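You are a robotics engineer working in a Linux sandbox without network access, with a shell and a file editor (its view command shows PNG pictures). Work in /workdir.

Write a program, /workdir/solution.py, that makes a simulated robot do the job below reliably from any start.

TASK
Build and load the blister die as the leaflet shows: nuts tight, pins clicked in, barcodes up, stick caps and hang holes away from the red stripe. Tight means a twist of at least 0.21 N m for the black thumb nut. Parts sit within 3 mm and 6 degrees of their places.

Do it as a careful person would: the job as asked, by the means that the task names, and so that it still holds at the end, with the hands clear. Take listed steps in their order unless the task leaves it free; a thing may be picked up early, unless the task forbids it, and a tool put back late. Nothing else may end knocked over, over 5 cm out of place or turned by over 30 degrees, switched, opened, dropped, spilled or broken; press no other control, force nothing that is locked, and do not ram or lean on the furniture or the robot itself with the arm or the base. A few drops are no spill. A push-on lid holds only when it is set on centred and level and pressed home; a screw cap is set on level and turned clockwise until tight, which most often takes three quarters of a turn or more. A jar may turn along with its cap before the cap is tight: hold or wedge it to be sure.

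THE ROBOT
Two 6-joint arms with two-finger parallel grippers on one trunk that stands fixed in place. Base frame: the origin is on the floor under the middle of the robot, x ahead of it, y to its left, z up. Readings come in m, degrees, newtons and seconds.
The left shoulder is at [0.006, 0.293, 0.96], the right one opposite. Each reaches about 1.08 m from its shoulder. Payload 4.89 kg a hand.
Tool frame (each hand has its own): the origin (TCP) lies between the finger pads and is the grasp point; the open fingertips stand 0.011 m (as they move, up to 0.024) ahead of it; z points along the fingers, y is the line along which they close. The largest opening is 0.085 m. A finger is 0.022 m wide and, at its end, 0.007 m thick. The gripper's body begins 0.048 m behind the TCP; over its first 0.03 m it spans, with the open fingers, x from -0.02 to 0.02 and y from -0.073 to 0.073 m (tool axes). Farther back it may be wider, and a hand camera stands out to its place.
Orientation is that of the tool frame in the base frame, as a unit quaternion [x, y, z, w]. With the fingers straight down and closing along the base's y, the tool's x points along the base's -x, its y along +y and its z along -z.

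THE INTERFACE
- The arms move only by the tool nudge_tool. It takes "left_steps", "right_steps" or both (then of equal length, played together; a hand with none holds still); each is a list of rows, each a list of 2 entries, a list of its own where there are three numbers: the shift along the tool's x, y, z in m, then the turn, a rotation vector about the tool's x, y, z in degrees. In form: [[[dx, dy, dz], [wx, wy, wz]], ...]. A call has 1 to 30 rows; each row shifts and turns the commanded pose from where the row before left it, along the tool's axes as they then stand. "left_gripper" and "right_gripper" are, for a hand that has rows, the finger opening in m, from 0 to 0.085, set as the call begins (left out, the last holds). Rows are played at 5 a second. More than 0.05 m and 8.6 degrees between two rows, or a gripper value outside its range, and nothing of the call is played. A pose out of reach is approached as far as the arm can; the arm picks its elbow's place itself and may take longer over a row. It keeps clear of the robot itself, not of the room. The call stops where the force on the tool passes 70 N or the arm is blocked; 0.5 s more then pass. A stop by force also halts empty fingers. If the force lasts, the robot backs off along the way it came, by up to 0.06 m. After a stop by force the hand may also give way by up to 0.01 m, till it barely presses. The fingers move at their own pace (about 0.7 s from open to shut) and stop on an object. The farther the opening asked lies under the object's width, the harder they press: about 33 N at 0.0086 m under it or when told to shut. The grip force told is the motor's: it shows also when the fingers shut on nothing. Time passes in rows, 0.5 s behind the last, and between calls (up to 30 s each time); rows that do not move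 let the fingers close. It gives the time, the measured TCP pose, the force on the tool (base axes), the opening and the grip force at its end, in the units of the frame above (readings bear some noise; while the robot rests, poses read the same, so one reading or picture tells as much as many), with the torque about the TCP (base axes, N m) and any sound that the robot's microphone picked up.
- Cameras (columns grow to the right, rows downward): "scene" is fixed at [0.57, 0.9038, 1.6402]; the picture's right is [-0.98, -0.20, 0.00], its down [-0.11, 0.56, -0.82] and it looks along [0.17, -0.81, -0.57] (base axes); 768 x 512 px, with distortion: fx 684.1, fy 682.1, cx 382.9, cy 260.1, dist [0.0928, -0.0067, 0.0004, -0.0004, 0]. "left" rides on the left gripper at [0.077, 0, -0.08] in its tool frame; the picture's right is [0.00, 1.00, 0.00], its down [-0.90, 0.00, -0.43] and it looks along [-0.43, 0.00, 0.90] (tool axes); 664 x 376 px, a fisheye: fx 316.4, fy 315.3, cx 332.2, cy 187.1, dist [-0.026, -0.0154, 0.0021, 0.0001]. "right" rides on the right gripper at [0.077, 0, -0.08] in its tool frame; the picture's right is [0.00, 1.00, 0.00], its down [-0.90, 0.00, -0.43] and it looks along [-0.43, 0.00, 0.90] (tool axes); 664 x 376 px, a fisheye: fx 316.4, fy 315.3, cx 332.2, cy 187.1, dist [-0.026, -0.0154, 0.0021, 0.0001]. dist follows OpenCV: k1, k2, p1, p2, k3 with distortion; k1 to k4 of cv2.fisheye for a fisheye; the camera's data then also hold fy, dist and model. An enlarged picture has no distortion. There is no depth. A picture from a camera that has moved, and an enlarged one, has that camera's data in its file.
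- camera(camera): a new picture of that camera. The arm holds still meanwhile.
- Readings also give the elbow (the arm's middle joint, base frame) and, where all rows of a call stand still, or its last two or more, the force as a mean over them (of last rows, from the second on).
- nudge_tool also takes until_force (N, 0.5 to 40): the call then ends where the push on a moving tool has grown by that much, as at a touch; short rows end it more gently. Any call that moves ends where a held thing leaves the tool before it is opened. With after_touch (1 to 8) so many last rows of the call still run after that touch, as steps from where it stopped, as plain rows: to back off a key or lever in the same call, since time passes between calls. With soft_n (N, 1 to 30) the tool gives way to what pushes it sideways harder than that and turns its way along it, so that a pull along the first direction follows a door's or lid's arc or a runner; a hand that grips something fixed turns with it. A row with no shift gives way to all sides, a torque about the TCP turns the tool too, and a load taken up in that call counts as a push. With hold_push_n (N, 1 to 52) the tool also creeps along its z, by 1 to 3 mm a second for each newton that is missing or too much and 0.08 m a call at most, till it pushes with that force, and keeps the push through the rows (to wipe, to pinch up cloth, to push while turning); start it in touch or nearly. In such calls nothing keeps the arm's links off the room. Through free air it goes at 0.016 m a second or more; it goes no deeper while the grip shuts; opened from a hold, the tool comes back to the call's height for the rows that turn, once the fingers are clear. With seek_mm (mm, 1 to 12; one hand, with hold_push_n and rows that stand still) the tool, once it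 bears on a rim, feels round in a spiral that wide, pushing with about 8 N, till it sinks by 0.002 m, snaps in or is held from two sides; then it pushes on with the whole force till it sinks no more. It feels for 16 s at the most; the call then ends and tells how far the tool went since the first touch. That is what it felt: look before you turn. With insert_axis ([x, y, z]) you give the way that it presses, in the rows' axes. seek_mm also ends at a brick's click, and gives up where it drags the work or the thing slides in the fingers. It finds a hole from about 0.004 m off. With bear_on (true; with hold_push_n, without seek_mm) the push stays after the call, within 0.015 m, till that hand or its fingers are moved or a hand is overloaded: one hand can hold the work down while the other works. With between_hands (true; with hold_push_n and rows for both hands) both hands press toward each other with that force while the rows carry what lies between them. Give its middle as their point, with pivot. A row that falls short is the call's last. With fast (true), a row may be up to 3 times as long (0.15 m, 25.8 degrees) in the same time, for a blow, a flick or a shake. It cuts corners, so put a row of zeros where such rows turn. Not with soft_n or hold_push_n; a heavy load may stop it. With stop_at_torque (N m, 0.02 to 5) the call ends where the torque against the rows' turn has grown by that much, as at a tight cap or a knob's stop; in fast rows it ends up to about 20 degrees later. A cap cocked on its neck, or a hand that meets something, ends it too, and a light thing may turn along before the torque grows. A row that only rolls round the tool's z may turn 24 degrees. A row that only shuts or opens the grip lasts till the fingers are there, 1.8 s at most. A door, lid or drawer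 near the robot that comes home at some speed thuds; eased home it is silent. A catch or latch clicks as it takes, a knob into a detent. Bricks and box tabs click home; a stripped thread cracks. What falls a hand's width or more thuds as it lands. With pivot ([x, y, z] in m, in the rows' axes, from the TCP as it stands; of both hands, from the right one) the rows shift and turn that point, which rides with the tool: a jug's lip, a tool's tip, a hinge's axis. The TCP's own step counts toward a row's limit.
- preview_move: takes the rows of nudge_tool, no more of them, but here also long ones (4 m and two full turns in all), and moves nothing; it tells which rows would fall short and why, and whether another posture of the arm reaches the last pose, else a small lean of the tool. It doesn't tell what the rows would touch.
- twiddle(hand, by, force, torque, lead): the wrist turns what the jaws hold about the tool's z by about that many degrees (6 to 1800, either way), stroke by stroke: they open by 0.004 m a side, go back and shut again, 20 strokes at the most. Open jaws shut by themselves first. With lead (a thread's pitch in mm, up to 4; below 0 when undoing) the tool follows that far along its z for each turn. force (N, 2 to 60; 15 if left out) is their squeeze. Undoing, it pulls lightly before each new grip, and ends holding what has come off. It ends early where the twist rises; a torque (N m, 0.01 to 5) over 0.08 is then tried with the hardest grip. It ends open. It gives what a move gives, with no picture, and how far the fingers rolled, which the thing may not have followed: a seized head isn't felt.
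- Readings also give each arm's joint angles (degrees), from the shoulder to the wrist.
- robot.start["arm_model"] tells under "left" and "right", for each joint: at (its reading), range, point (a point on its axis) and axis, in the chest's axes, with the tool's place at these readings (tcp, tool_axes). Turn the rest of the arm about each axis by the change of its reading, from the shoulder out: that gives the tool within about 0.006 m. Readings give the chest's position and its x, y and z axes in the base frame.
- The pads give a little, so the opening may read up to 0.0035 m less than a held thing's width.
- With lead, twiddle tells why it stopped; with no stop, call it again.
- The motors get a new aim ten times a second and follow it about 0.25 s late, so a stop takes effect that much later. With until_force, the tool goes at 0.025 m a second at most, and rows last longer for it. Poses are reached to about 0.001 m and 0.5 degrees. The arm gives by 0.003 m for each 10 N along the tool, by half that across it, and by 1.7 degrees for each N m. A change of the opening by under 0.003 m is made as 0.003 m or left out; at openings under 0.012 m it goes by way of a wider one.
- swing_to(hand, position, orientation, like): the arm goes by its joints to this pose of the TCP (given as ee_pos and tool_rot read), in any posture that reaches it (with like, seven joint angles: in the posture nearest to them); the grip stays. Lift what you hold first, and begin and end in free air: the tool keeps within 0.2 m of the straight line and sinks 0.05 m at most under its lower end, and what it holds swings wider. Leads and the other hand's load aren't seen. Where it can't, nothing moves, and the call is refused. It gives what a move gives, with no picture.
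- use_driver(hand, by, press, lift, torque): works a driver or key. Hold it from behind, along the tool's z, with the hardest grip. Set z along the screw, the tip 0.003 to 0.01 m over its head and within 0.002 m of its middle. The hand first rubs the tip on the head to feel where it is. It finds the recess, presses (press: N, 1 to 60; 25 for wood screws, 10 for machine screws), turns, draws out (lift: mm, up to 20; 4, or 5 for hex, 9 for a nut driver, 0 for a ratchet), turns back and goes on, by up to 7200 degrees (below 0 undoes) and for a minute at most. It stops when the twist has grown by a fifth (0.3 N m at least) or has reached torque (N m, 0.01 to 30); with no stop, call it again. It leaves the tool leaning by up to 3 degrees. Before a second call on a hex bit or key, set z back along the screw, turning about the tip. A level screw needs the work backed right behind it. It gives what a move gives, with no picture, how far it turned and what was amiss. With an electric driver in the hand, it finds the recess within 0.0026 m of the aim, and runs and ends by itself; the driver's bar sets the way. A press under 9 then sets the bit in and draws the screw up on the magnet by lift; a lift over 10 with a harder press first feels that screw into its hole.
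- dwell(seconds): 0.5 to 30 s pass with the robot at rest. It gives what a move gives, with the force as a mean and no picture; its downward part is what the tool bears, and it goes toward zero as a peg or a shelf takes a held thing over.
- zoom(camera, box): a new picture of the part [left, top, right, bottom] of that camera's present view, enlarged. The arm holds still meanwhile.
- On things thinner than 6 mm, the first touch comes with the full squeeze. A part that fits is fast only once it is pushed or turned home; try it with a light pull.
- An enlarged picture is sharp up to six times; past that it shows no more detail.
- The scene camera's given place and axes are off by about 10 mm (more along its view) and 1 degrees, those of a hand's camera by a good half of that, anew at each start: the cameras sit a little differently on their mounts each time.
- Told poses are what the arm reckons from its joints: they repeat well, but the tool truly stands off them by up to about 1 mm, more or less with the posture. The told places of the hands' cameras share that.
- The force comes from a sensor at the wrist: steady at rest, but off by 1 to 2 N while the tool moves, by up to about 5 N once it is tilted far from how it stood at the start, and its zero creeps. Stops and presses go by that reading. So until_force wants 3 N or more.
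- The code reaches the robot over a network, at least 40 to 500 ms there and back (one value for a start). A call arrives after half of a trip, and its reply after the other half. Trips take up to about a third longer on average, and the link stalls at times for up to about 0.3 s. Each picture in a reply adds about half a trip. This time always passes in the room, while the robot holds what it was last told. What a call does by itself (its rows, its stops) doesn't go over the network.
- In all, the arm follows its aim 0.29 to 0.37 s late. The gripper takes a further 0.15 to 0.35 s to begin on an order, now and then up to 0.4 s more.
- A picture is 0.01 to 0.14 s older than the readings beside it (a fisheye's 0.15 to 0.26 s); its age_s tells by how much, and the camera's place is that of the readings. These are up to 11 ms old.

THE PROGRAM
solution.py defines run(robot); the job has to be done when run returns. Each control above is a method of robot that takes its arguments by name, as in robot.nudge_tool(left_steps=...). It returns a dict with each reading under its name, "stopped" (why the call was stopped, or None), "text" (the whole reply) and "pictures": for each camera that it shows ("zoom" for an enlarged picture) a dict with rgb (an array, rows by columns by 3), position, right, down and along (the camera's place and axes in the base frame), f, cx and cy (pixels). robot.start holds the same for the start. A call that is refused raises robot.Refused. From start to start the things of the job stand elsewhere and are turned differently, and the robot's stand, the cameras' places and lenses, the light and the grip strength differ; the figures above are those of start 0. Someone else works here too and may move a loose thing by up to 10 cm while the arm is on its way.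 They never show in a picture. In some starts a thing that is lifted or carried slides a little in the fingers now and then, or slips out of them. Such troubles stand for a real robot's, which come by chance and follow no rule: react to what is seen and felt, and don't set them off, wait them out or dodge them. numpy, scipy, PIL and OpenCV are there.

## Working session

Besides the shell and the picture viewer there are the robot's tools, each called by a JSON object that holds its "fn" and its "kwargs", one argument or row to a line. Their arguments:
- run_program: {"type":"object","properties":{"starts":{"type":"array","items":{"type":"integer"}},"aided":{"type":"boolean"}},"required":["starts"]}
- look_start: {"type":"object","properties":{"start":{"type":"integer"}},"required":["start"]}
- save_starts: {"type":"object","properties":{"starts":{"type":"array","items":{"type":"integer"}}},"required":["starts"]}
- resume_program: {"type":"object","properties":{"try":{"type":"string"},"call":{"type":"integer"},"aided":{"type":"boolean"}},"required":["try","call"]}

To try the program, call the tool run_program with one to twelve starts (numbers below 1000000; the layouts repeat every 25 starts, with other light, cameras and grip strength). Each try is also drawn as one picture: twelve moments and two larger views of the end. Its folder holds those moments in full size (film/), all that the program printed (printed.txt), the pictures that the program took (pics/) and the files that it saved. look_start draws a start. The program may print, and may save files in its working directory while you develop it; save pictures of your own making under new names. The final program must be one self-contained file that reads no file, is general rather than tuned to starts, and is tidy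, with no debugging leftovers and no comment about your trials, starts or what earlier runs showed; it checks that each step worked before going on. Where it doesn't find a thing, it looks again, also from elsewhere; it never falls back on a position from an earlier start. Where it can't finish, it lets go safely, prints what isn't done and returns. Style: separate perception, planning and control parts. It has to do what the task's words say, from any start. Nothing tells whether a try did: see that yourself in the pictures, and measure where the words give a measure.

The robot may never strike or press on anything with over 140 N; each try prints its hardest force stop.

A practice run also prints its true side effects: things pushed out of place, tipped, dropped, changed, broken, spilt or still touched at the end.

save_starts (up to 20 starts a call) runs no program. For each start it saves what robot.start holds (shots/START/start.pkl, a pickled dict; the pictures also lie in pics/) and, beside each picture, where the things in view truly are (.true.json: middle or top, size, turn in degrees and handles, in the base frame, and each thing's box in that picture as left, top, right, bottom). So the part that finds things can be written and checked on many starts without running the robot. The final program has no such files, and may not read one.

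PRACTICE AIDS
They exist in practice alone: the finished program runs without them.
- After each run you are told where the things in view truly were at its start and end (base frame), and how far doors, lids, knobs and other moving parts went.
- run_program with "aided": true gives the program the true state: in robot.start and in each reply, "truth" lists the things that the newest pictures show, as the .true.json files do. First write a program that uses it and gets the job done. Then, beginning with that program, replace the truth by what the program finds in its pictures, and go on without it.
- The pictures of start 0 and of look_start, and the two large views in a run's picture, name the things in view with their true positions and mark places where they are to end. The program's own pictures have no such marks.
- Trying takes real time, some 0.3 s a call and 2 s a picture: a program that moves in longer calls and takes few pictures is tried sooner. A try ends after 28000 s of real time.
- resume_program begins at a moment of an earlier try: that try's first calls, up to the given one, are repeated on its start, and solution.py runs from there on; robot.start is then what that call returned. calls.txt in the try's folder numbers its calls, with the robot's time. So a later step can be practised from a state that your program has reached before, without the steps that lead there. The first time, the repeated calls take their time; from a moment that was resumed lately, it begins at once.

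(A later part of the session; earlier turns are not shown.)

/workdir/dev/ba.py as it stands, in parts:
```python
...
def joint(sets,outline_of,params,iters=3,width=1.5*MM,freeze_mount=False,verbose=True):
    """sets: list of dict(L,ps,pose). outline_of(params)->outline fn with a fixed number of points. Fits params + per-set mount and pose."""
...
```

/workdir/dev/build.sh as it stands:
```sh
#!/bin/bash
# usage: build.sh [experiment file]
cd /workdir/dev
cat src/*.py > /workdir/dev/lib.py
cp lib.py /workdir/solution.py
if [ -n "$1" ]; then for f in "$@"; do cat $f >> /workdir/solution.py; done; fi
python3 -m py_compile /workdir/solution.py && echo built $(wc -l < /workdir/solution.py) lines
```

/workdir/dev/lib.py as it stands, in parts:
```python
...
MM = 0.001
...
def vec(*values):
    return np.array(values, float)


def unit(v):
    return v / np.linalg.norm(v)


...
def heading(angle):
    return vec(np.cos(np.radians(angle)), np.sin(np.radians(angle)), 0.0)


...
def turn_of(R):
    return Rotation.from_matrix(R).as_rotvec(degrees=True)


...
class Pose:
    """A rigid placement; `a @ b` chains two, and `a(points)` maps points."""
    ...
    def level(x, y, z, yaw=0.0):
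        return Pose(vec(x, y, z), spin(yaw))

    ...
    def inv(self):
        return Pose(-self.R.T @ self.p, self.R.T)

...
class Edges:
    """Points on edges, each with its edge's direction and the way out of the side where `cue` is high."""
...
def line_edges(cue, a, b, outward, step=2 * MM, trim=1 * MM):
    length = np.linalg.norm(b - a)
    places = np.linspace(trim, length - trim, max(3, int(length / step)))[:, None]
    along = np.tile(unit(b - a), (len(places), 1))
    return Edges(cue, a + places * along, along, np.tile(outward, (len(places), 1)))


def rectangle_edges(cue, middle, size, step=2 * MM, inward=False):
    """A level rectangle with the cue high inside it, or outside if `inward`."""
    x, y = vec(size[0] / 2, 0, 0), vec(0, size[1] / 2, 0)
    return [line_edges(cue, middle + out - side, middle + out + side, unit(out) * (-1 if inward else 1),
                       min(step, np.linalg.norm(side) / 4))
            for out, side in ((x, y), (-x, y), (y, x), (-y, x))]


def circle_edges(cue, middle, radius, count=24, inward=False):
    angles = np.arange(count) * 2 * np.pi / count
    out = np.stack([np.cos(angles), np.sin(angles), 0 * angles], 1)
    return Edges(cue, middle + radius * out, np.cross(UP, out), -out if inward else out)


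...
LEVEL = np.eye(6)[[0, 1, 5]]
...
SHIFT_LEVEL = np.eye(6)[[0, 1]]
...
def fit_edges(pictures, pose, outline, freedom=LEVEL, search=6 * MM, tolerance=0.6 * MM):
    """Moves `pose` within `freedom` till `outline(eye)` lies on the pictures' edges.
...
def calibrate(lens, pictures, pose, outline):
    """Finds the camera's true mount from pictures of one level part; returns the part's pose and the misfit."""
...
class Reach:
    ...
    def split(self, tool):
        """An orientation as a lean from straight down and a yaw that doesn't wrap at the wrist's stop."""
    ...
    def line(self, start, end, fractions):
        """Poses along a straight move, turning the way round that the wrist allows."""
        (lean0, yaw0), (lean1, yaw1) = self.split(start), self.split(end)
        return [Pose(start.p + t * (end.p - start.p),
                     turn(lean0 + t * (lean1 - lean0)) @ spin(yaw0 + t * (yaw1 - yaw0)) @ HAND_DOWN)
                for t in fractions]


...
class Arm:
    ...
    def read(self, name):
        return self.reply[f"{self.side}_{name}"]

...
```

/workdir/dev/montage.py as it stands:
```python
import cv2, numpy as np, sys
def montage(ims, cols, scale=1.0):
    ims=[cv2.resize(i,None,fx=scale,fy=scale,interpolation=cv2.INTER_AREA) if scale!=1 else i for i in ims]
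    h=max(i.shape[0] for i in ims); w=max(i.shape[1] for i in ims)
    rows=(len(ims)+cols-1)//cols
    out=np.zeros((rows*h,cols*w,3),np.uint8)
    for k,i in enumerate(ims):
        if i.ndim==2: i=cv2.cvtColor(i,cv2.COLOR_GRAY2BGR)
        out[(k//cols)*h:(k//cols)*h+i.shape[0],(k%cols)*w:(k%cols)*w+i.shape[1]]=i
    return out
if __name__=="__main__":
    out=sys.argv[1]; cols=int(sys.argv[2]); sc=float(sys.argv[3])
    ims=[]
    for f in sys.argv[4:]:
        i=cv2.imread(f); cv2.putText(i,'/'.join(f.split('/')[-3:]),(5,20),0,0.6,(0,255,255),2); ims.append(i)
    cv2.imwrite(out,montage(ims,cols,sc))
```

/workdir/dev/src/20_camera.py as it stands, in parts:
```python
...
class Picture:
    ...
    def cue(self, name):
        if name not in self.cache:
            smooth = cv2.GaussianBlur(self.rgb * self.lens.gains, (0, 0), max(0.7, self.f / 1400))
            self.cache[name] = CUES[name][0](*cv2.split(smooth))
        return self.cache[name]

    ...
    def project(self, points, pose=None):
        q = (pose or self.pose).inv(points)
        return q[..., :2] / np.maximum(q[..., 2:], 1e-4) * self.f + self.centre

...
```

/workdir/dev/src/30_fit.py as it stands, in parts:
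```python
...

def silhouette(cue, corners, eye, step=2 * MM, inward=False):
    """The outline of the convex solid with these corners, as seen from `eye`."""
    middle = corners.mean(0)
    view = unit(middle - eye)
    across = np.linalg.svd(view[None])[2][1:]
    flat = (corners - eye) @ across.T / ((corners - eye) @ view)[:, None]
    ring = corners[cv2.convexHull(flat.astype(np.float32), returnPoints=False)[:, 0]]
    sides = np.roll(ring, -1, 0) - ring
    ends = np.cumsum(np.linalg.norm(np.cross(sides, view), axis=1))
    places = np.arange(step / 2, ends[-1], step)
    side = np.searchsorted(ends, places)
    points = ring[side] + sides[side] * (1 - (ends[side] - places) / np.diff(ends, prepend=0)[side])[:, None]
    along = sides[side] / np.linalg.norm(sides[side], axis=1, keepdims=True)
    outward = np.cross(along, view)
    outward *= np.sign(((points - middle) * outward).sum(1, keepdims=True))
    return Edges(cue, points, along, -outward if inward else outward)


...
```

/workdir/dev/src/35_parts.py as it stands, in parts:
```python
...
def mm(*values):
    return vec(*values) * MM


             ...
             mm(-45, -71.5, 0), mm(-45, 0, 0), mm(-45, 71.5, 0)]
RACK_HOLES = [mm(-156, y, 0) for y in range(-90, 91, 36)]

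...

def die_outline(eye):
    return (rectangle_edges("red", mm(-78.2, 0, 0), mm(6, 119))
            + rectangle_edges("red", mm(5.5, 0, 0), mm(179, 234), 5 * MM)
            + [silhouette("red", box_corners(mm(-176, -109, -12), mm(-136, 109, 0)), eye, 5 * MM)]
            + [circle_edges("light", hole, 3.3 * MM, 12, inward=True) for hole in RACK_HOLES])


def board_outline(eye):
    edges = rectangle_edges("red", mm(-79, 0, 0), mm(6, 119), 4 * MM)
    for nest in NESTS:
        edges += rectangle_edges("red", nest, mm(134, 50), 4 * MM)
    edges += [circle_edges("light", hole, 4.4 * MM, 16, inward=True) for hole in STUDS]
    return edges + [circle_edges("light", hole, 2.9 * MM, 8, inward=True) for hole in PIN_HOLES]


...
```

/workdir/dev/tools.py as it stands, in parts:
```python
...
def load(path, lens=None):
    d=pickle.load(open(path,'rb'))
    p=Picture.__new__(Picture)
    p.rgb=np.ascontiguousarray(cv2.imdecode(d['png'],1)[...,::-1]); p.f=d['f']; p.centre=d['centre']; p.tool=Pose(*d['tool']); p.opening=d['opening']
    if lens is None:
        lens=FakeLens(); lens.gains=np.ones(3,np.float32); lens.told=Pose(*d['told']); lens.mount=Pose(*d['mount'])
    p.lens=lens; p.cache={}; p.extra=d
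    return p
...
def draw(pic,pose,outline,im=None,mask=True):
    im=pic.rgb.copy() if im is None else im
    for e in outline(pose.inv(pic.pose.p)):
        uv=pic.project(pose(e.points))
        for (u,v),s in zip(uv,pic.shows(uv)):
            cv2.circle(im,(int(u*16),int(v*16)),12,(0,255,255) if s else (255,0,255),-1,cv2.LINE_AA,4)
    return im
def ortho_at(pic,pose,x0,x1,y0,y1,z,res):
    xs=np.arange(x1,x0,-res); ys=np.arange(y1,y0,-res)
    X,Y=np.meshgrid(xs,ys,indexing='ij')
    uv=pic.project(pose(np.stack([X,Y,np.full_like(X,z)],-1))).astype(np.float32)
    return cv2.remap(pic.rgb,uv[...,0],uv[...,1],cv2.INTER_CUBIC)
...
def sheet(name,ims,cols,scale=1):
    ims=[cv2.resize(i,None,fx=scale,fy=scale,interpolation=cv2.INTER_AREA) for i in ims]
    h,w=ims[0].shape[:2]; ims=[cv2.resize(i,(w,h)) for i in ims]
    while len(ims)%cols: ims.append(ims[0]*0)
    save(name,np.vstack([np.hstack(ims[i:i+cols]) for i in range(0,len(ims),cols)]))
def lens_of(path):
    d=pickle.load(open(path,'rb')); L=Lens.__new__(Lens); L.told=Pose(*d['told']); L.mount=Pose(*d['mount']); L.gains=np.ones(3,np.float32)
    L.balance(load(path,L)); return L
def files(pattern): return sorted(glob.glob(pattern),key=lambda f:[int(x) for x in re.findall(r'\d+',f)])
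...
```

View /workdir/out/a.png

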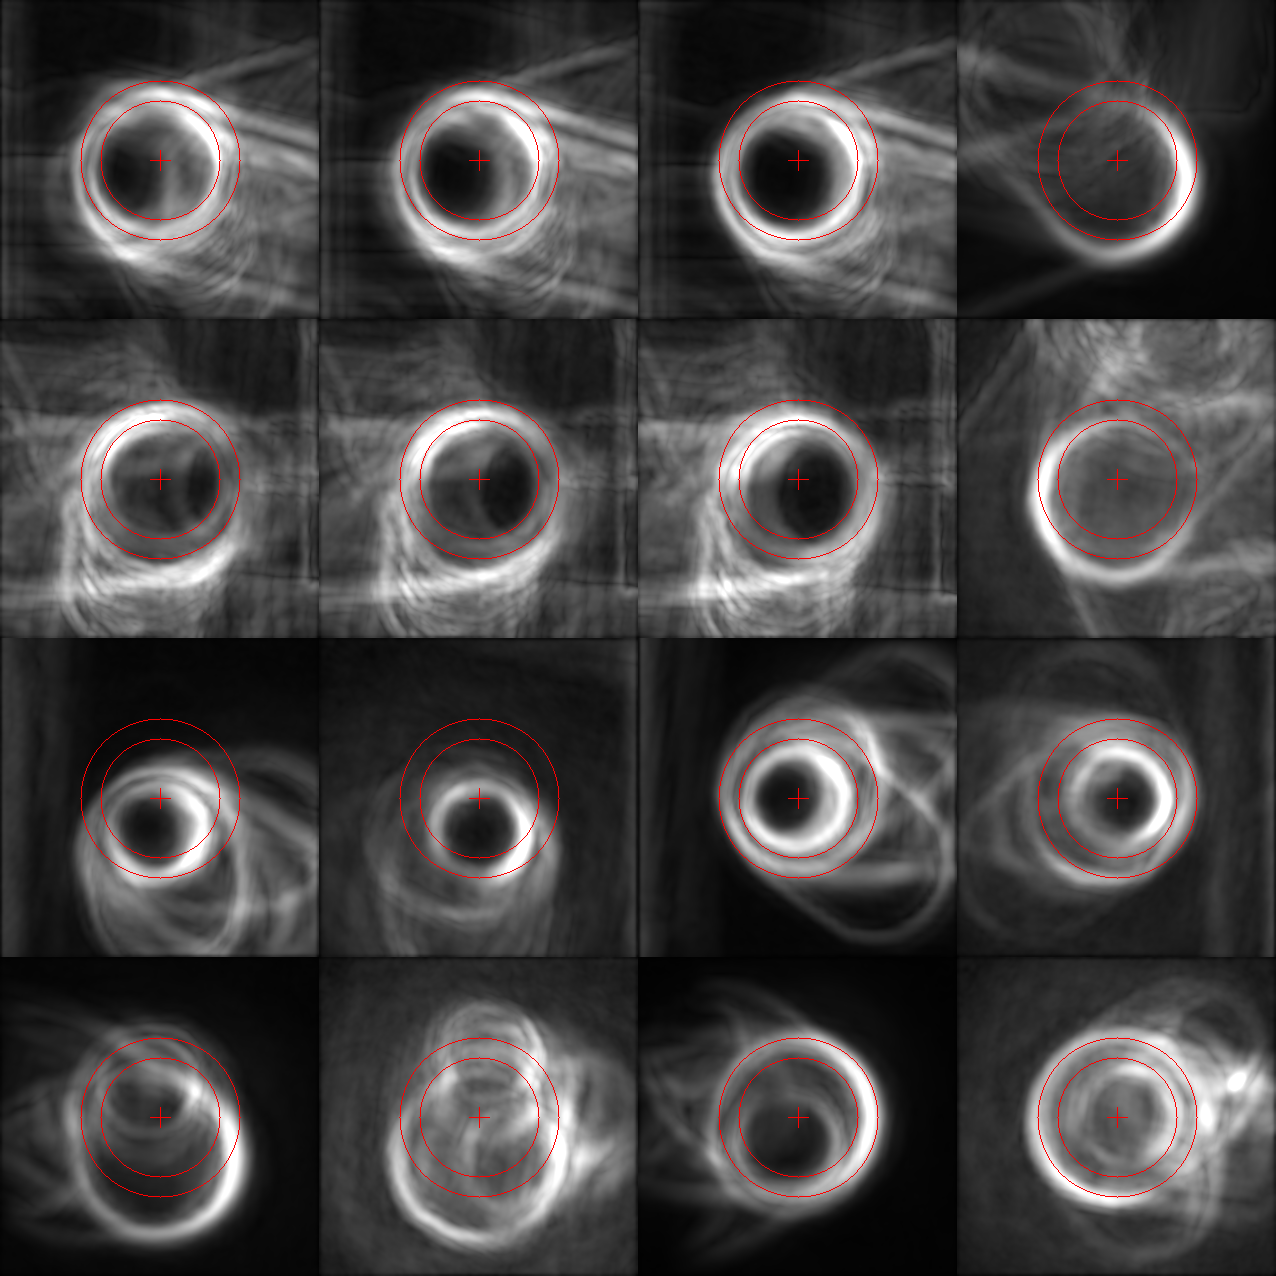

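```bash
cd /workdir/dev; python3 - <<'E'
p='src/35_parts.py'; s=open(p).read()
a=s.index('def die_outline'); b=s.index('def board_outline')
s=s[:a]+'''def die_outline(eye):
    plate = rectangle_edges("red", mm(5.7, 0, -0.6), mm(180, 236), 5 * MM)
    holes = [circle_edges("light", hole, 3.25 * MM, 12, inward=True) for hole in RACK_HOLES]
    rack = [line_edges("red", mm(-175.5, -109, 0), mm(-175.5, 109, 0), vec(-1, 0, 0), 5 * MM)] * int(eye[0] > -0.17)
    return rectangle_edges("red", mm(-77.5, 0, 0.45), mm(6.4, 119.5)) + plate[:1] + plate[2:] + holes + rack


'''+s[b:]
s=s.replace('mm(-156, y, 0)','mm(-155.55, y, 0)')
open(p,'w').write(s)
E
./build.sh; cat > cal1.py <<'E'
from tools import *
import time,os
def calib(s,side,run='010'):
    d=f'/workdir/runs/{run}_start{s}/'
    L=lens_of(d+('sr5.pk' if side=='r' else 'sl2.pk')); ps=[load(f,L) for f in files(d+f'c{side}*.pk')]
    c=f'/workdir/out/cal_{run}_{s}{side}.pk'
    if os.path.exists(c):
        a,b,e,f,mis=pickle.load(open(c,'rb')); L.mount=Pose(a,b); return L,ps,Pose(e,f),mis
    x=load(d+'cr0.pk').extra; B,yaw=x['B'],x['yaw']; pose=Pose.level(*(B+0.0375*heading(yaw)),yaw)
    pose,mis=calibrate(L,ps,pose,die_outline)
    pickle.dump((L.mount.p,L.mount.R,pose.p,pose.R,mis),open(c,'wb'))
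    return L,ps,pose,mis
if __name__=='__main__':
    for s in range(25,31):
        for side in 'rl':
            t=time.time(); L,ps,pose,mis=calib(s,side); ch=L.told.inv@L.mount
            print(s,side,len(ps),(pose.p*1000).round(1),round(pose.yaw,2),'mis %.2f'%mis,(ch.p*1000).round(1),turn_of(ch.R).round(2), [ (pose.inv(fit_edges([p],pose,die_outline,LEVEL,2*MM)[0].p)[:2]*1000).round(1).tolist() for p in ps])
E
python3 cal1.py; cat > cal3.py <<'E'
from ba import *
from cal1 import calib
def ln(a,b,o,n,cue='red'): 
    t=np.linspace(0.03,0.97,n)[:,None]; a,b=mm(*a),mm(*b); return Edges(cue,a+t*(b-a),np.tile(unit(b-a),(n,1)),np.tile(vec(*o),(n,1)))
def rect(cue,x0,x1,y0,y1,z,n=20,sg=1):
    return [ln((x0,y0,z),(x0,y1,z),(-sg,0,0),n,cue),ln((x1,y0,z),(x1,y1,z),(sg,0,0),n,cue),ln((x0,y1,z),(x1,y1,z),(0,sg,0),n,cue),ln((x0,y0,z),(x1,y0,z),(0,-sg,0),n,cue)]
def circ(x,y,r,n=12,z=0): return circle_edges('light',mm(x,y,z),r*MM,n,inward=True)
def board(q):
    def o(eye):
        E=rect('red',q['sx']-q['sw']/2,q['sx']+q['sw']/2,-q['sl']/2,q['sl']/2,q['fz'],10)
        for g in (1,-1):
            E+=rect('red',q['fx']-q['fl']/2,q['fx']+q['fl']/2,g*q['fy']-q['fw']/2,g*q['fy']+q['fw']/2,q['fz'])
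            E+=[circ(0,g*104,q['hr'],24),circ(q['p1'],g*q['p1y'],q['pr']),circ(q['p3'],g*q['p3y'],q['pr'])]
        return E+[circ(q['p2'],0,q['pr']),circ(q['p4'],0,q['pr'])]
    return o
def riser(q):
    def o(eye):
        E=[circ(x,0,q['hr'],24) for x in (-q['hx'],0,q['hx'])]
        r=rect('red',-q['l']/2,q['l']/2,-q['w']/2,q['w']/2,0)
        return E+[e for e,k in zip(r,(eye[0]>-.075,eye[0]<.075,eye[1]<.012,eye[1]>-.012)) if k]
    return o
def flat(q): return lambda eye: rect('white',-q['l']/2,q['l']/2,-q['w']/2,q['w']/2,0)
def sets_for(name,z,outline,dy=90):
    sets=[]
    for s in range(25,31):
        for pre,side in (('h','r'),('g','l')):
            L=calib(s,side)[0]
            for f in files(f'/workdir/runs/010_start{s}/{pre}_{name}*.pk'):
                p=load(f,L); t=p.extra['truth']; pose=Pose.level(*t['centre'][:2],z,t['yaw']+dy)
                pose2,sh=fit_edges([p],pose,outline,LEVEL,10*MM)
                ps=[p]
                if sh>0.6: sets.append(dict(L=L,ps=ps,pose=pose2,s=s,d=pose.inv@pose2,sh=sh))
                else: print('low',f,sh)
    print(name,[(np.round(S['d'].p[:2]*1000,1).tolist(),round(S['sh'],2)) for S in sets]); return sets
if __name__=='__main__':
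    S=sets_for('board',0.770,board_outline)
    for x in S:
        L=calib(x['s'],'l')[0]
    q=joint(S,board,dict(sx=-79,sw=6,sl=119,fz=0,fx=0,fl=134,fy=35.75,fw=50,hr=4.4,pr=2.9,p1=81.5,p1y=35.75,p2=45,p3=-45,p3y=71.5,p4=-45),2,freeze_mount=True); print([round(x['pose'].p[2]*1000,1) for x in S])
    S=sets_for('bar',0.764,riser_outline); joint(S,riser,dict(hr=4.4,hx=55,l=150,w=24),2,freeze_mount=True); print([round(x['pose'].p[2]*1000,1) for x in S])
    S=sets_for('blister',0.771,blister_outline); joint(S,flat,dict(l=134,w=50),2,freeze_mount=True)
    S=sets_for('card',0.7585,card_outline); joint(S,flat,dict(l=150,w=58),2,freeze_mount=True)
E
python3 cal3.py
```

```text
built 595 lines
25 r 7 [ 855.  -200.7  752. ] 0.22 mis 0.34 [-0.1 -1.2  8. ] [-0.07 -0.26 -0.26] [[-0.0, -0.1], [0.1, 0.1], [-0.0, -0.1], [-0.1, 0.2], [0.1, -0.0], [-0.0, -0.1], [-0.0, 0.1]]
25 l 7 [ 855.3 -200.5  752. ] 0.27 mis 0.37 [4.4 3.2 0.2] [ 0.16  0.07 -0.53] [[-0.1, 0.0], [0.1, -0.3], [-0.0, -0.1], [-0.0, 0.1], [-0.0, 0.2], [0.1, 0.1], [0.0, 0.0]]
26 r 7 [ 854.8 -199.2  752. ] 0.1 mis 0.34 [-3.6  9.4  0.2] [-0.08  0.17  0.32] [[0.2, -0.1], [-0.1, 0.1], [-0.1, -0.1], [-0.1, 0.0], [0.2, 0.2], [0.1, 0.1], [-0.1, -0.1]]
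26 l 7 [ 855.5 -199.1  752. ] 0.26 mis 0.39 [-1.6  2.7  6. ] [-0.06  0.53 -0.51] [[-0.2, 0.0], [0.1, 0.2], [0.1, -0.2], [0.0, 0.1], [-0.1, -0.1], [-0.0, -0.1], [0.0, 0.0]]
27 r 7 [ 805.9 -249.6  752. ] 0.17 mis 0.61 [4.3 0.8 2.1] [ 0.11  0.25 -0.27] [[0.0, 0.2], [-0.1, -0.3], [0.0, 0.2], [0.0, -0.0], [0.1, -0.1], [-0.1, -0.0], [0.1, -0.5]]
27 l 7 [ 806.5 -249.5  752. ] 0.28 mis 0.40 [  0.6  -5.4 -12.6] [ 0.21  0.31 -0.38] [[0.1, 0.5], [0.0, -0.0], [-0.3, -0.1], [0.0, 0.1], [0.2, -0.1], [0.0, -0.2], [-0.2, 0.1]]
28 r 7 [ 855.7 -200.8  752. ] -0.09 mis 0.57 [2.1 3.5 2.4] [-0.13  0.29  0.01] [[0.1, -0.1], [-0.0, -0.1], [-0.1, 0.1], [0.0, -0.1], [0.1, 0.1], [0.2, 0.0], [-0.0, 0.0]]
28 l 7 [ 855.5 -200.6  752. ] -0.04 mis 0.39 [-2.8 -2.4  8.4] [0.32 0.82 0.25] [[0.0, -0.2], [-0.0, 0.1], [0.1, 0.0], [-0.1, 0.2], [-0.1, -0.2], [0.0, 0.3], [0.0, -0.1]]
29 r 7 [ 804.5 -250.7  752. ] 0.05 mis 0.35 [-0.9  7.4 -3.9] [-0.09  0.17  0.5 ] [[0.3, -0.1], [-0.2, 0.3], [-0.0, 0.2], [-0.0, -0.1], [0.1, -0.1], [0.1, 0.1], [-0.1, -0.0]]
29 l 7 [ 804.6 -249.7  752. ] 0.23 mis 0.48 [-0.7  3.6 -3.6] [ 0.07  0.09 -0.61] [[0.1, 0.2], [-0.0, -0.2], [-0.0, -0.1], [0.0, 0.2], [-0.0, -0.2], [-0.1, 0.5], [0.1, 0.1]]
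30 r 7 [ 805.3 -249.9  752. ] -0.18 mis 0.43 [ 4.6 -5.5  6.2] [-0.09 -0.26  0.03] [[-0.4, -0.1], [0.1, 0.2], [0.1, -0.2], [-0.1, 0.2], [-0.0, 0.0], [-0.1, 0.0], [0.1, -0.1]]
30 l 7 [ 805.  -249.4  752. ] 0.15 mis 0.46 [-2.8  1.  21.3] [-0.07 -0.36 -0.59] [[0.1, 0.5], [0.0, -0.1], [-0.0, -0.1], [-0.0, -0.2], [0.0, 0.1], [-0.0, 0.1], [-0.0, 0.1]]
board [([-6.7, -0.7], np.float64(0.93)), ([-6.3, 0.9], np.float64(1.0)), ([-6.0, 0.5], np.float64(0.95)), ([-6.3, -0.8], np.float64(0.91)), ([-7.2, -0.5], np.float64(0.96)), ([-7.0, 0.2], np.float64(0.89))]
p80 0.33 {'sx': -79.02, 'sw': 5.88, 'sl': 120.13, 'fz': -0.05, 'fx': -0.13, 'fl': 134.38, 'fy': 35.81, 'fw': 50.65, 'hr': 4.33, 'pr': 3.07, 'p1': 81.77, 'p1y': 35.79, 'p2': 45.0, 'p3': -44.98, 'p3y': 71.62, 'p4': -44.96}
p80 0.29 {'sx': -79.03, 'sw': 5.88, 'sl': 120.17, 'fz': -0.09, 'fx': -0.1, 'fl': 134.43, 'fy': 35.83, 'fw': 50.67, 'hr': 4.33, 'pr': 3.07, 'p1': 81.8, 'p1y': 35.8, 'p2': 45.01, 'p3': -44.99, 'p3y': 71.61, 'p4': -44.97}
[np.float64(770.2), np.float64(769.6), np.float64(769.9), np.float64(770.0), np.float64(769.8), np.float64(770.4)]
bar [([-0.1, -0.5], np.float64(0.84)), ([-1.2, -0.3], np.float64(0.86)), ([0.9, 1.0], np.float64(0.89)), ([-0.4, -1.2], np.float64(0.88)), ([0.3, -0.5], np.float64(0.89)), ([-0.5, -0.3], np.float64(0.87)), ([-0.7, -0.5], np.float64(0.89)), ([0.1, -0.9], np.float64(0.87)), ([-0.8, 0.2], np.float64(0.9)), ([0.9, -0.7], np.float64(0.9)), ([0.1, 0.2], np.float64(0.9)), ([-0.6, 0.8], np.float64(0.93))]
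p80 0.50 {'hr': 4.31, 'hx': 54.96, 'l': 150.12, 'w': 24.43}
p80 0.50 {'hr': 4.3, 'hx': 54.96, 'l': 150.13, 'w': 24.42}
[np.float64(764.0), np.float64(764.0), np.float64(764.0), np.float64(764.0), np.float64(764.0), np.float64(763.9), np.float64(764.1), np.float64(763.9), np.float64(764.0), np.float64(764.1), np.float64(763.9), np.float64(764.1)]
blister [([-0.9, -0.1], np.float64(1.0)), ([0.6, 0.7], np.float64(1.0)), ([-0.7, 0.5], np.float64(1.0)), ([-0.4, 1.0], np.float64(1.0)), ([0.5, 0.1], np.float64(1.0)), ([0.5, 0.1], np.float64(1.0)), ([0.5, -0.2], np.float64(1.0)), ([0.3, 0.0], np.float64(1.0)), ([0.9, 0.7], np.float64(1.0)), ([-1.6, 0.1], np.float64(1.0)), ([-1.0, 0.4], np.float64(1.0)), ([0.7, -0.2], np.float64(1.0))]
p80 0.14 {'l': 134.07, 'w': 50.11}
p80 0.13 {'l': 134.06, 'w': 50.12}
card [([-0.0, -0.2], np.float64(0.98)), ([-0.3, -0.1], np.float64(0.97)), ([-0.5, 0.4], np.float64(1.0)), ([-0.8, 0.8], np.float64(1.0)), ([1.1, 0.7], np.float64(0.96)), ([0.7, 0.6], np.float64(0.98)), ([0.4, -0.8], np.float64(1.0)), ([0.6, 0.0], np.float64(1.0)), ([-1.1, -0.6], np.float64(1.0)), ([-1.0, 0.0], np.float64(1.0)), ([-0.2, -0.6], np.float64(0.96)), ([-0.8, 0.6], np.float64(1.0))]
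p80 0.20 {'l': 150.58, 'w': 58.49}
p80 0.16 {'l': 150.58, 'w': 58.48}
```

```bash
cd /workdir/dev; python3 - <<'E'
from cal1 import *
ims=[]
for s,name,z,dy in ((25,'stick',0.752,90),(27,'stick',0.752,90),(25,'card',0.7585,90),(27,'blister',0.771,90)):
    L=calib(s,'r')[0]; f=files(f'/workdir/runs/010_start{s}/h_{name}*.pk')[0]; p=load(f,L); t=p.extra['truth']
    pose=Pose.level(*t['centre'][:2],z,t['yaw']+dy); pose,sh=fit_edges([p],pose,globals()[name+'_outline'],LEVEL,8*MM); print(sh)
    o=ortho_at(p,pose,-0.08,0.08,-0.035,0.035,0.012 if name=='stick' else 0,0.0002)
    for x in range(-70,71,10):
        v=int((80-x)*5); cv2.line(o,(0,v),(30,v),(255,0,0)); cv2.putText(o,str(x),(32,v+4),0,0.4,(255,255,255))
    ims.append(o)
sheet('a.png',ims,4)
ims=[]
for s in (25,27,28,29):
    L=calib(s,'r')[0]
    for f in files(f'/workdir/runs/010_start{s}/z_*.pk')[:3]:
        p=load(f,L); t=p.extra['truth']; nut='nut' in f; o=nut_outline if nut else pin_outline
        c=[fit_edges([p],Pose.level(*t['centre'][:2],0.756 if nut else 0.746,t['yaw']+d)@Pose.level(0 if nut else -0.0055,0,0),o,SHIFT_LEVEL if nut else LEVEL,5*MM) for d in (0,90,180,270)]
        pose,sh=max(c,key=lambda x:x[1]); print(f[-12:],[round(x[1],2) for x in c],(pose.inv(np.array(t['centre']))*1000).round(1))
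        im=draw(p,pose,o); u,v=p.project(pose.p).astype(int); ims.append(cv2.getRectSubPix(im,(380,380),(float(u),float(v))))
sheet('b.png',ims,4)
E
```

```text
0.5
0.5365853658536586
0.9782608695652174
1.0
25/z_nut3.pk [np.float64(0.8), np.float64(0.78), np.float64(0.78), np.float64(0.78)] [-0.2 -0.9 -8. ]
25/z_pin4.pk [np.float64(0.89), np.float64(0.25), np.float64(0.51), np.float64(0.27)] [ 5.6 -0.1  0. ]
25/z_pin5.pk [np.float64(0.89), np.float64(0.25), np.float64(0.46), np.float64(0.25)] [ 5.9 -0.3  0. ]
27/z_pin3.pk [np.float64(0.8), np.float64(0.29), np.float64(0.51), np.float64(0.33)] [4.  0.2 0. ]
27/z_pin4.pk [np.float64(0.89), np.float64(0.27), np.float64(0.43), np.float64(0.27)] [ 7.4 -0.2  0. ]
27/z_nut5.pk [np.float64(0.77), np.float64(0.78), np.float64(0.77), np.float64(0.78)] [ 0.3  0.5 -8. ]
28/z_pin2.pk [np.float64(0.89), np.float64(0.27), np.float64(0.45), np.float64(0.27)] [ 6.6 -0.5  0. ]
28/z_pin4.pk [np.float64(0.84), np.float64(0.25), np.float64(0.49), np.float64(0.28)] [ 4.6 -0.   0. ]
28/z_pin5.pk [np.float64(0.88), np.float64(0.25), np.float64(0.49), np.float64(0.25)] [6.6 0.6 0. ]
29/z_pin3.pk [np.float64(0.82), np.float64(0.31), np.float64(0.5), np.float64(0.32)] [7.1 0.1 0. ]
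29/z_pin4.pk [np.float64(0.81), np.float64(0.31), np.float64(0.49), np.float64(0.31)] [ 6.4 -1.6  0. ]
29/z_nut5.pk [np.float64(0.69), np.float64(0.7), np.float64(0.7), np.float64(0.69)] [-0.4 -0.8 -8. ]
```

View /workdir/out/a.png

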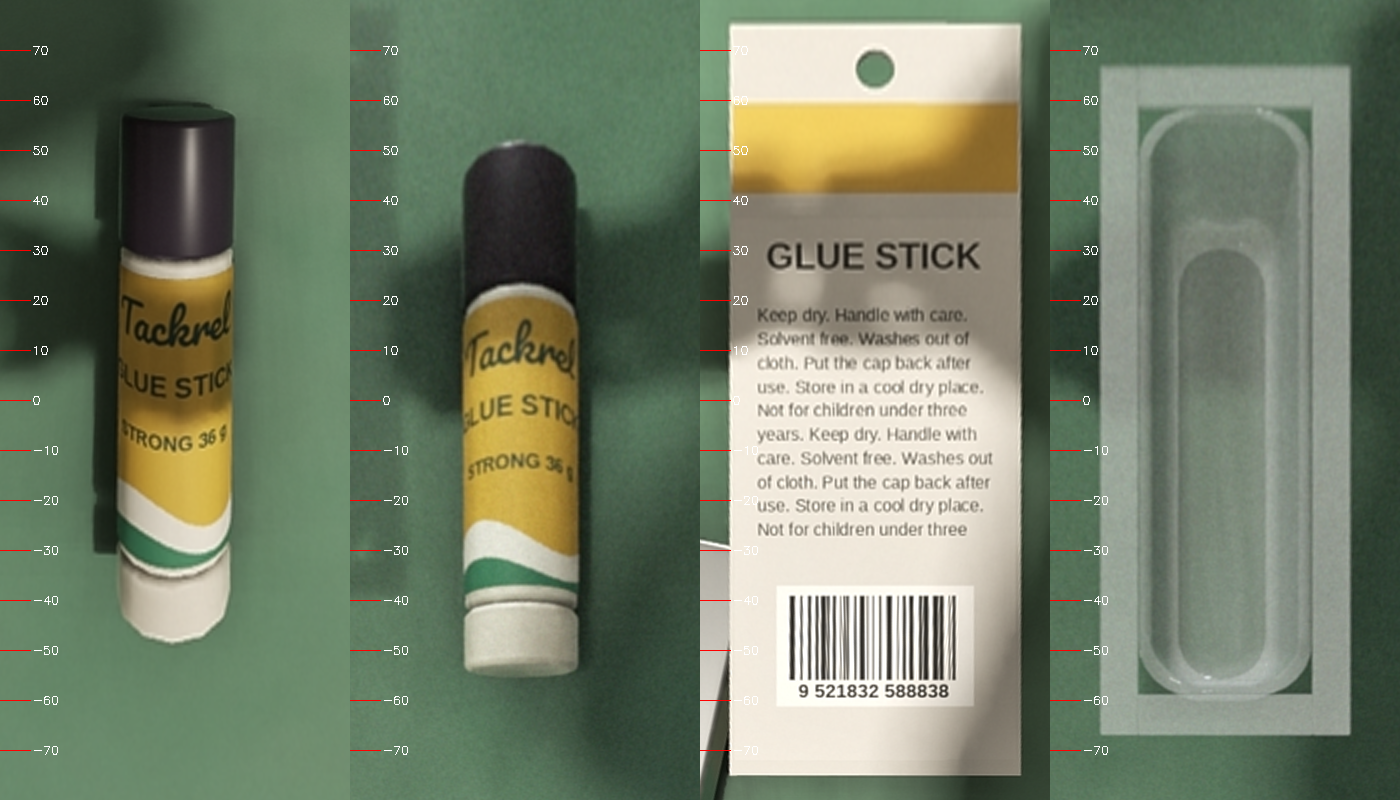

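View /workdir/out/b.png

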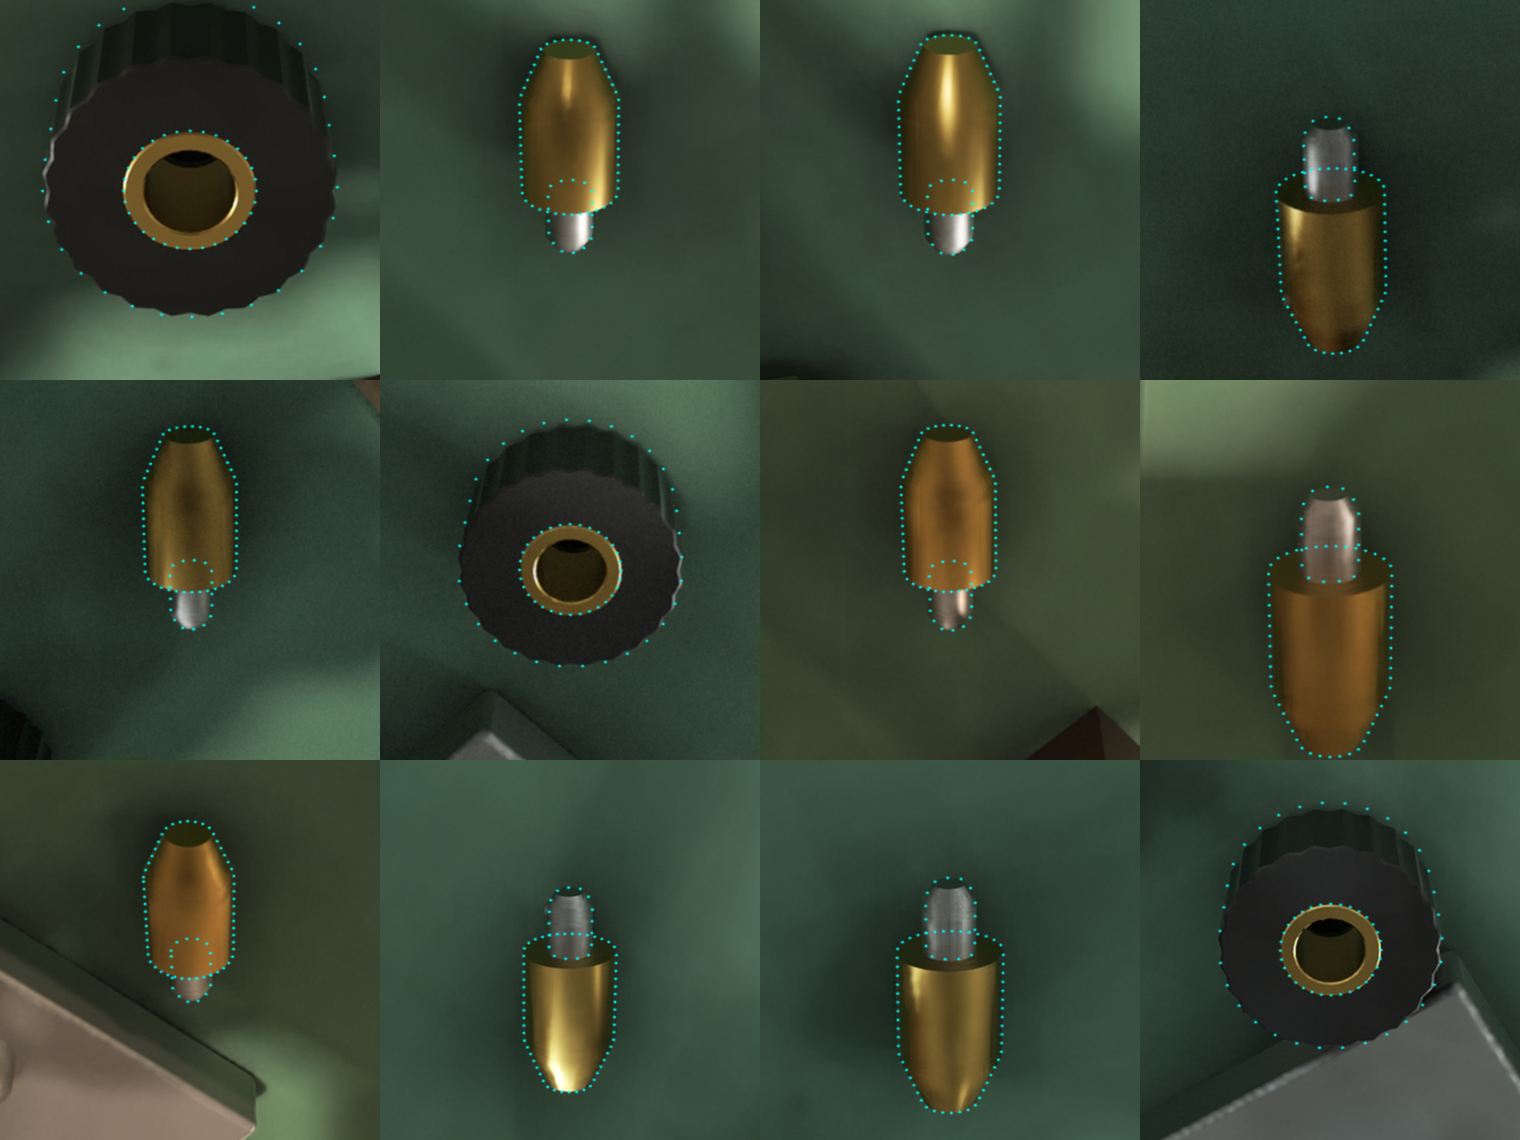

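```bash
cd /workdir/dev; python3 - <<'E'
p='src/30_fit.py'; s=open(p).read()
s=s.replace('''def silhouette(cue''','''def flank_edges(cue, start, end, radius, eye):
    """The two sides of a cylinder round the x axis, as seen from `eye`."""
    middle, half = np.arctan2(eye[2], eye[1]), np.arccos(min(1.0, radius / np.hypot(eye[1], eye[2])))
    sides = [vec(0, np.cos(middle + a), np.sin(middle + a)) for a in (-half, half)]
    return [line_edges(cue, vec(start, 0, 0) + radius * out, vec(end, 0, 0) + radius * out, out) for out in sides]


def band_edges(cue, place, radius, eye, count=16):
    """The near side of a ring round the x axis, where the cue falls along x."""
    angles = np.arctan2(eye[2], eye[1]) + np.linspace(-1.0, 1.0, count)
    out = np.stack([0 * angles, np.cos(angles), np.sin(angles)], 1)
    ahead = np.tile(vec(1, 0, 0), (count, 1))
    return Edges(cue, place * ahead + radius * out, np.cross(ahead, out), ahead)


def silhouette(cue''')
open(p,'w').write(s)
E
./build.sh; cat > cal4.py <<'E'
from cal3 import *
def fl(cue,a,b,r,eye,n):
    m,h=np.arctan2(eye[2],eye[1]),np.arccos(r*MM/np.hypot(eye[1],eye[2]))
    return [ln((a,r*np.cos(m+s),r*np.sin(m+s)),(b,r*np.cos(m+s),r*np.sin(m+s)),(0,np.cos(m+s),np.sin(m+s)),n,cue) for s in (-h,h)]
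def stick(q):
    return lambda eye: fl('yellow',-20,20,q['rl'],eye,20)+fl('red',25,50,q['rc'],eye,12)+fl('white',-51,-40,q['rk'],eye,8)+[band_edges('yellow',q['yl']*MM,q['rl']*MM,eye),band_edges('light',23*MM,q['rc']*MM,eye)]
q=dict(rl=11.7,rc=11.8,rk=11.5,yl=20.5)
S=sets_for('stick',0.752,stick(q)); q=joint(S,stick,q,2,freeze_mount=True); S=sets_for('stick',0.752,stick(q)); print(np.mean([x['d'].p for x in S],0)*1000)
def nut(q): return lambda eye:[circle_edges('yellow',mm(0,0,q['z']),q['r']*MM,32),circle_edges('red',mm(0,0,0),q['R']*MM,32),circle_edges('yellow',mm(0,0,q['z']),q['ri']*MM,24,inward=True)]
q=dict(r=6,R=13.7,z=0,ri=4.2)
S=sets_for('nut',0.756,nut(q))
for x in S:
    f=files(f'/workdir/runs/010_start{x["s"]}/z_nut*.pk'); x['ps']+= [load(f[0],x['L'])] if f else []
joint(S,nut,q,2,freeze_mount=True)
E
python3 cal4.py
```

```text
built 610 lines
low /workdir/runs/010_start25/h_stick14.pk 0.5982142857142857
low /workdir/runs/010_start26/h_stick13.pk 0.5803571428571429
low /workdir/runs/010_start27/h_stick14.pk 0.5535714285714286
low /workdir/runs/010_start28/h_stick10.pk 0.5982142857142857
low /workdir/runs/010_start29/h_stick14.pk 0.4375
low /workdir/runs/010_start29/h_stick15.pk 0.5982142857142857
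stick [([-0.2, -0.1], np.float64(0.71)), ([1.7, 0.8], np.float64(0.64)), ([0.5, 0.5], np.float64(0.67)), ([1.1, 0.1], np.float64(0.74)), ([0.6, 1.2], np.float64(0.73)), ([0.7, -0.0], np.float64(0.74))]
p80 1.86 {'rl': 12.07, 'rc': 11.56, 'rk': 11.79, 'yl': 20.11}
p80 1.09 {'rl': 12.53, 'rc': 11.58, 'rk': 12.27, 'yl': 19.77}
stick [([1.7, -0.0], np.float64(0.88)), ([0.6, 0.5], np.float64(0.88)), ([-0.2, 1.1], np.float64(0.88)), ([1.8, 1.1], np.float64(0.8)), ([1.2, 0.3], np.float64(0.84)), ([0.7, 1.1], np.float64(0.93)), ([1.0, 0.8], np.float64(0.85)), ([1.2, 0.6], np.float64(0.96)), ([2.4, -0.6], np.float64(0.93)), ([0.7, -0.4], np.float64(0.83)), ([0.7, 0.7], np.float64(0.93)), ([0.8, -0.5], np.float64(0.98))]
[1.0511 0.3779 0.    ]
low /workdir/runs/010_start26/h_nut7.pk 0.5113636363636364
low /workdir/runs/010_start27/h_nut5.pk 0.4772727272727273
low /workdir/runs/010_start28/h_nut6.pk 0.3409090909090909
low /workdir/runs/010_start29/h_nut5.pk 0.48863636363636365
low /workdir/runs/010_start30/h_nut3.pk 0.5454545454545454
nut [([1.8, 0.1], np.float64(0.6))]
p80 5.36 {'r': 6.08, 'R': 13.6, 'z': -0.46, 'ri': 4.03}
p80 3.82 {'r': 6.16, 'R': 13.66, 'z': -0.67, 'ri': 3.86}
```

```bash
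cd /workdir/dev; cat > t.py <<'E'
exec(open('cal4.py').read().split('q=dict(rl')[0])
q=dict(rl=12.2,rc=11.8,rk=12,yl=19.7)
S=sets_for('stick',0.752,stick(q)); ims=[]
for x in S[:12:3]:
    p=x['ps'][0]; u,v=p.project(x['pose'].p)
    for im in [draw(p,x['pose'],stick(q))]+[cv2.cvtColor(np.clip(128+p.cue(c)*g,0,255).astype(np.uint8),cv2.COLOR_GRAY2RGB) for c,g in (('red',600),('yellow',200))]:
        ims.append(cv2.resize(cv2.getRectSubPix(im,(110,330),(float(u),float(v))),None,fx=2,fy=2,interpolation=cv2.INTER_CUBIC))
sheet('a.png',ims,6)
E
python3 t.py
```

```text
low /workdir/runs/010_start27/h_stick14.pk 0.5803571428571429
stick [([1.7, -0.1], np.float64(0.71)), ([0.5, 0.6], np.float64(0.8)), ([-0.1, 1.2], np.float64(0.77)), ([1.9, 1.3], np.float64(0.77)), ([0.7, 0.9], np.float64(0.76)), ([0.9, 0.5], np.float64(0.73)), ([1.3, 0.5], np.float64(0.82)), ([2.4, -0.8], np.float64(0.75)), ([0.7, -0.2], np.float64(0.79)), ([0.8, 0.9], np.float64(0.83)), ([0.9, -0.4], np.float64(0.82))]
```

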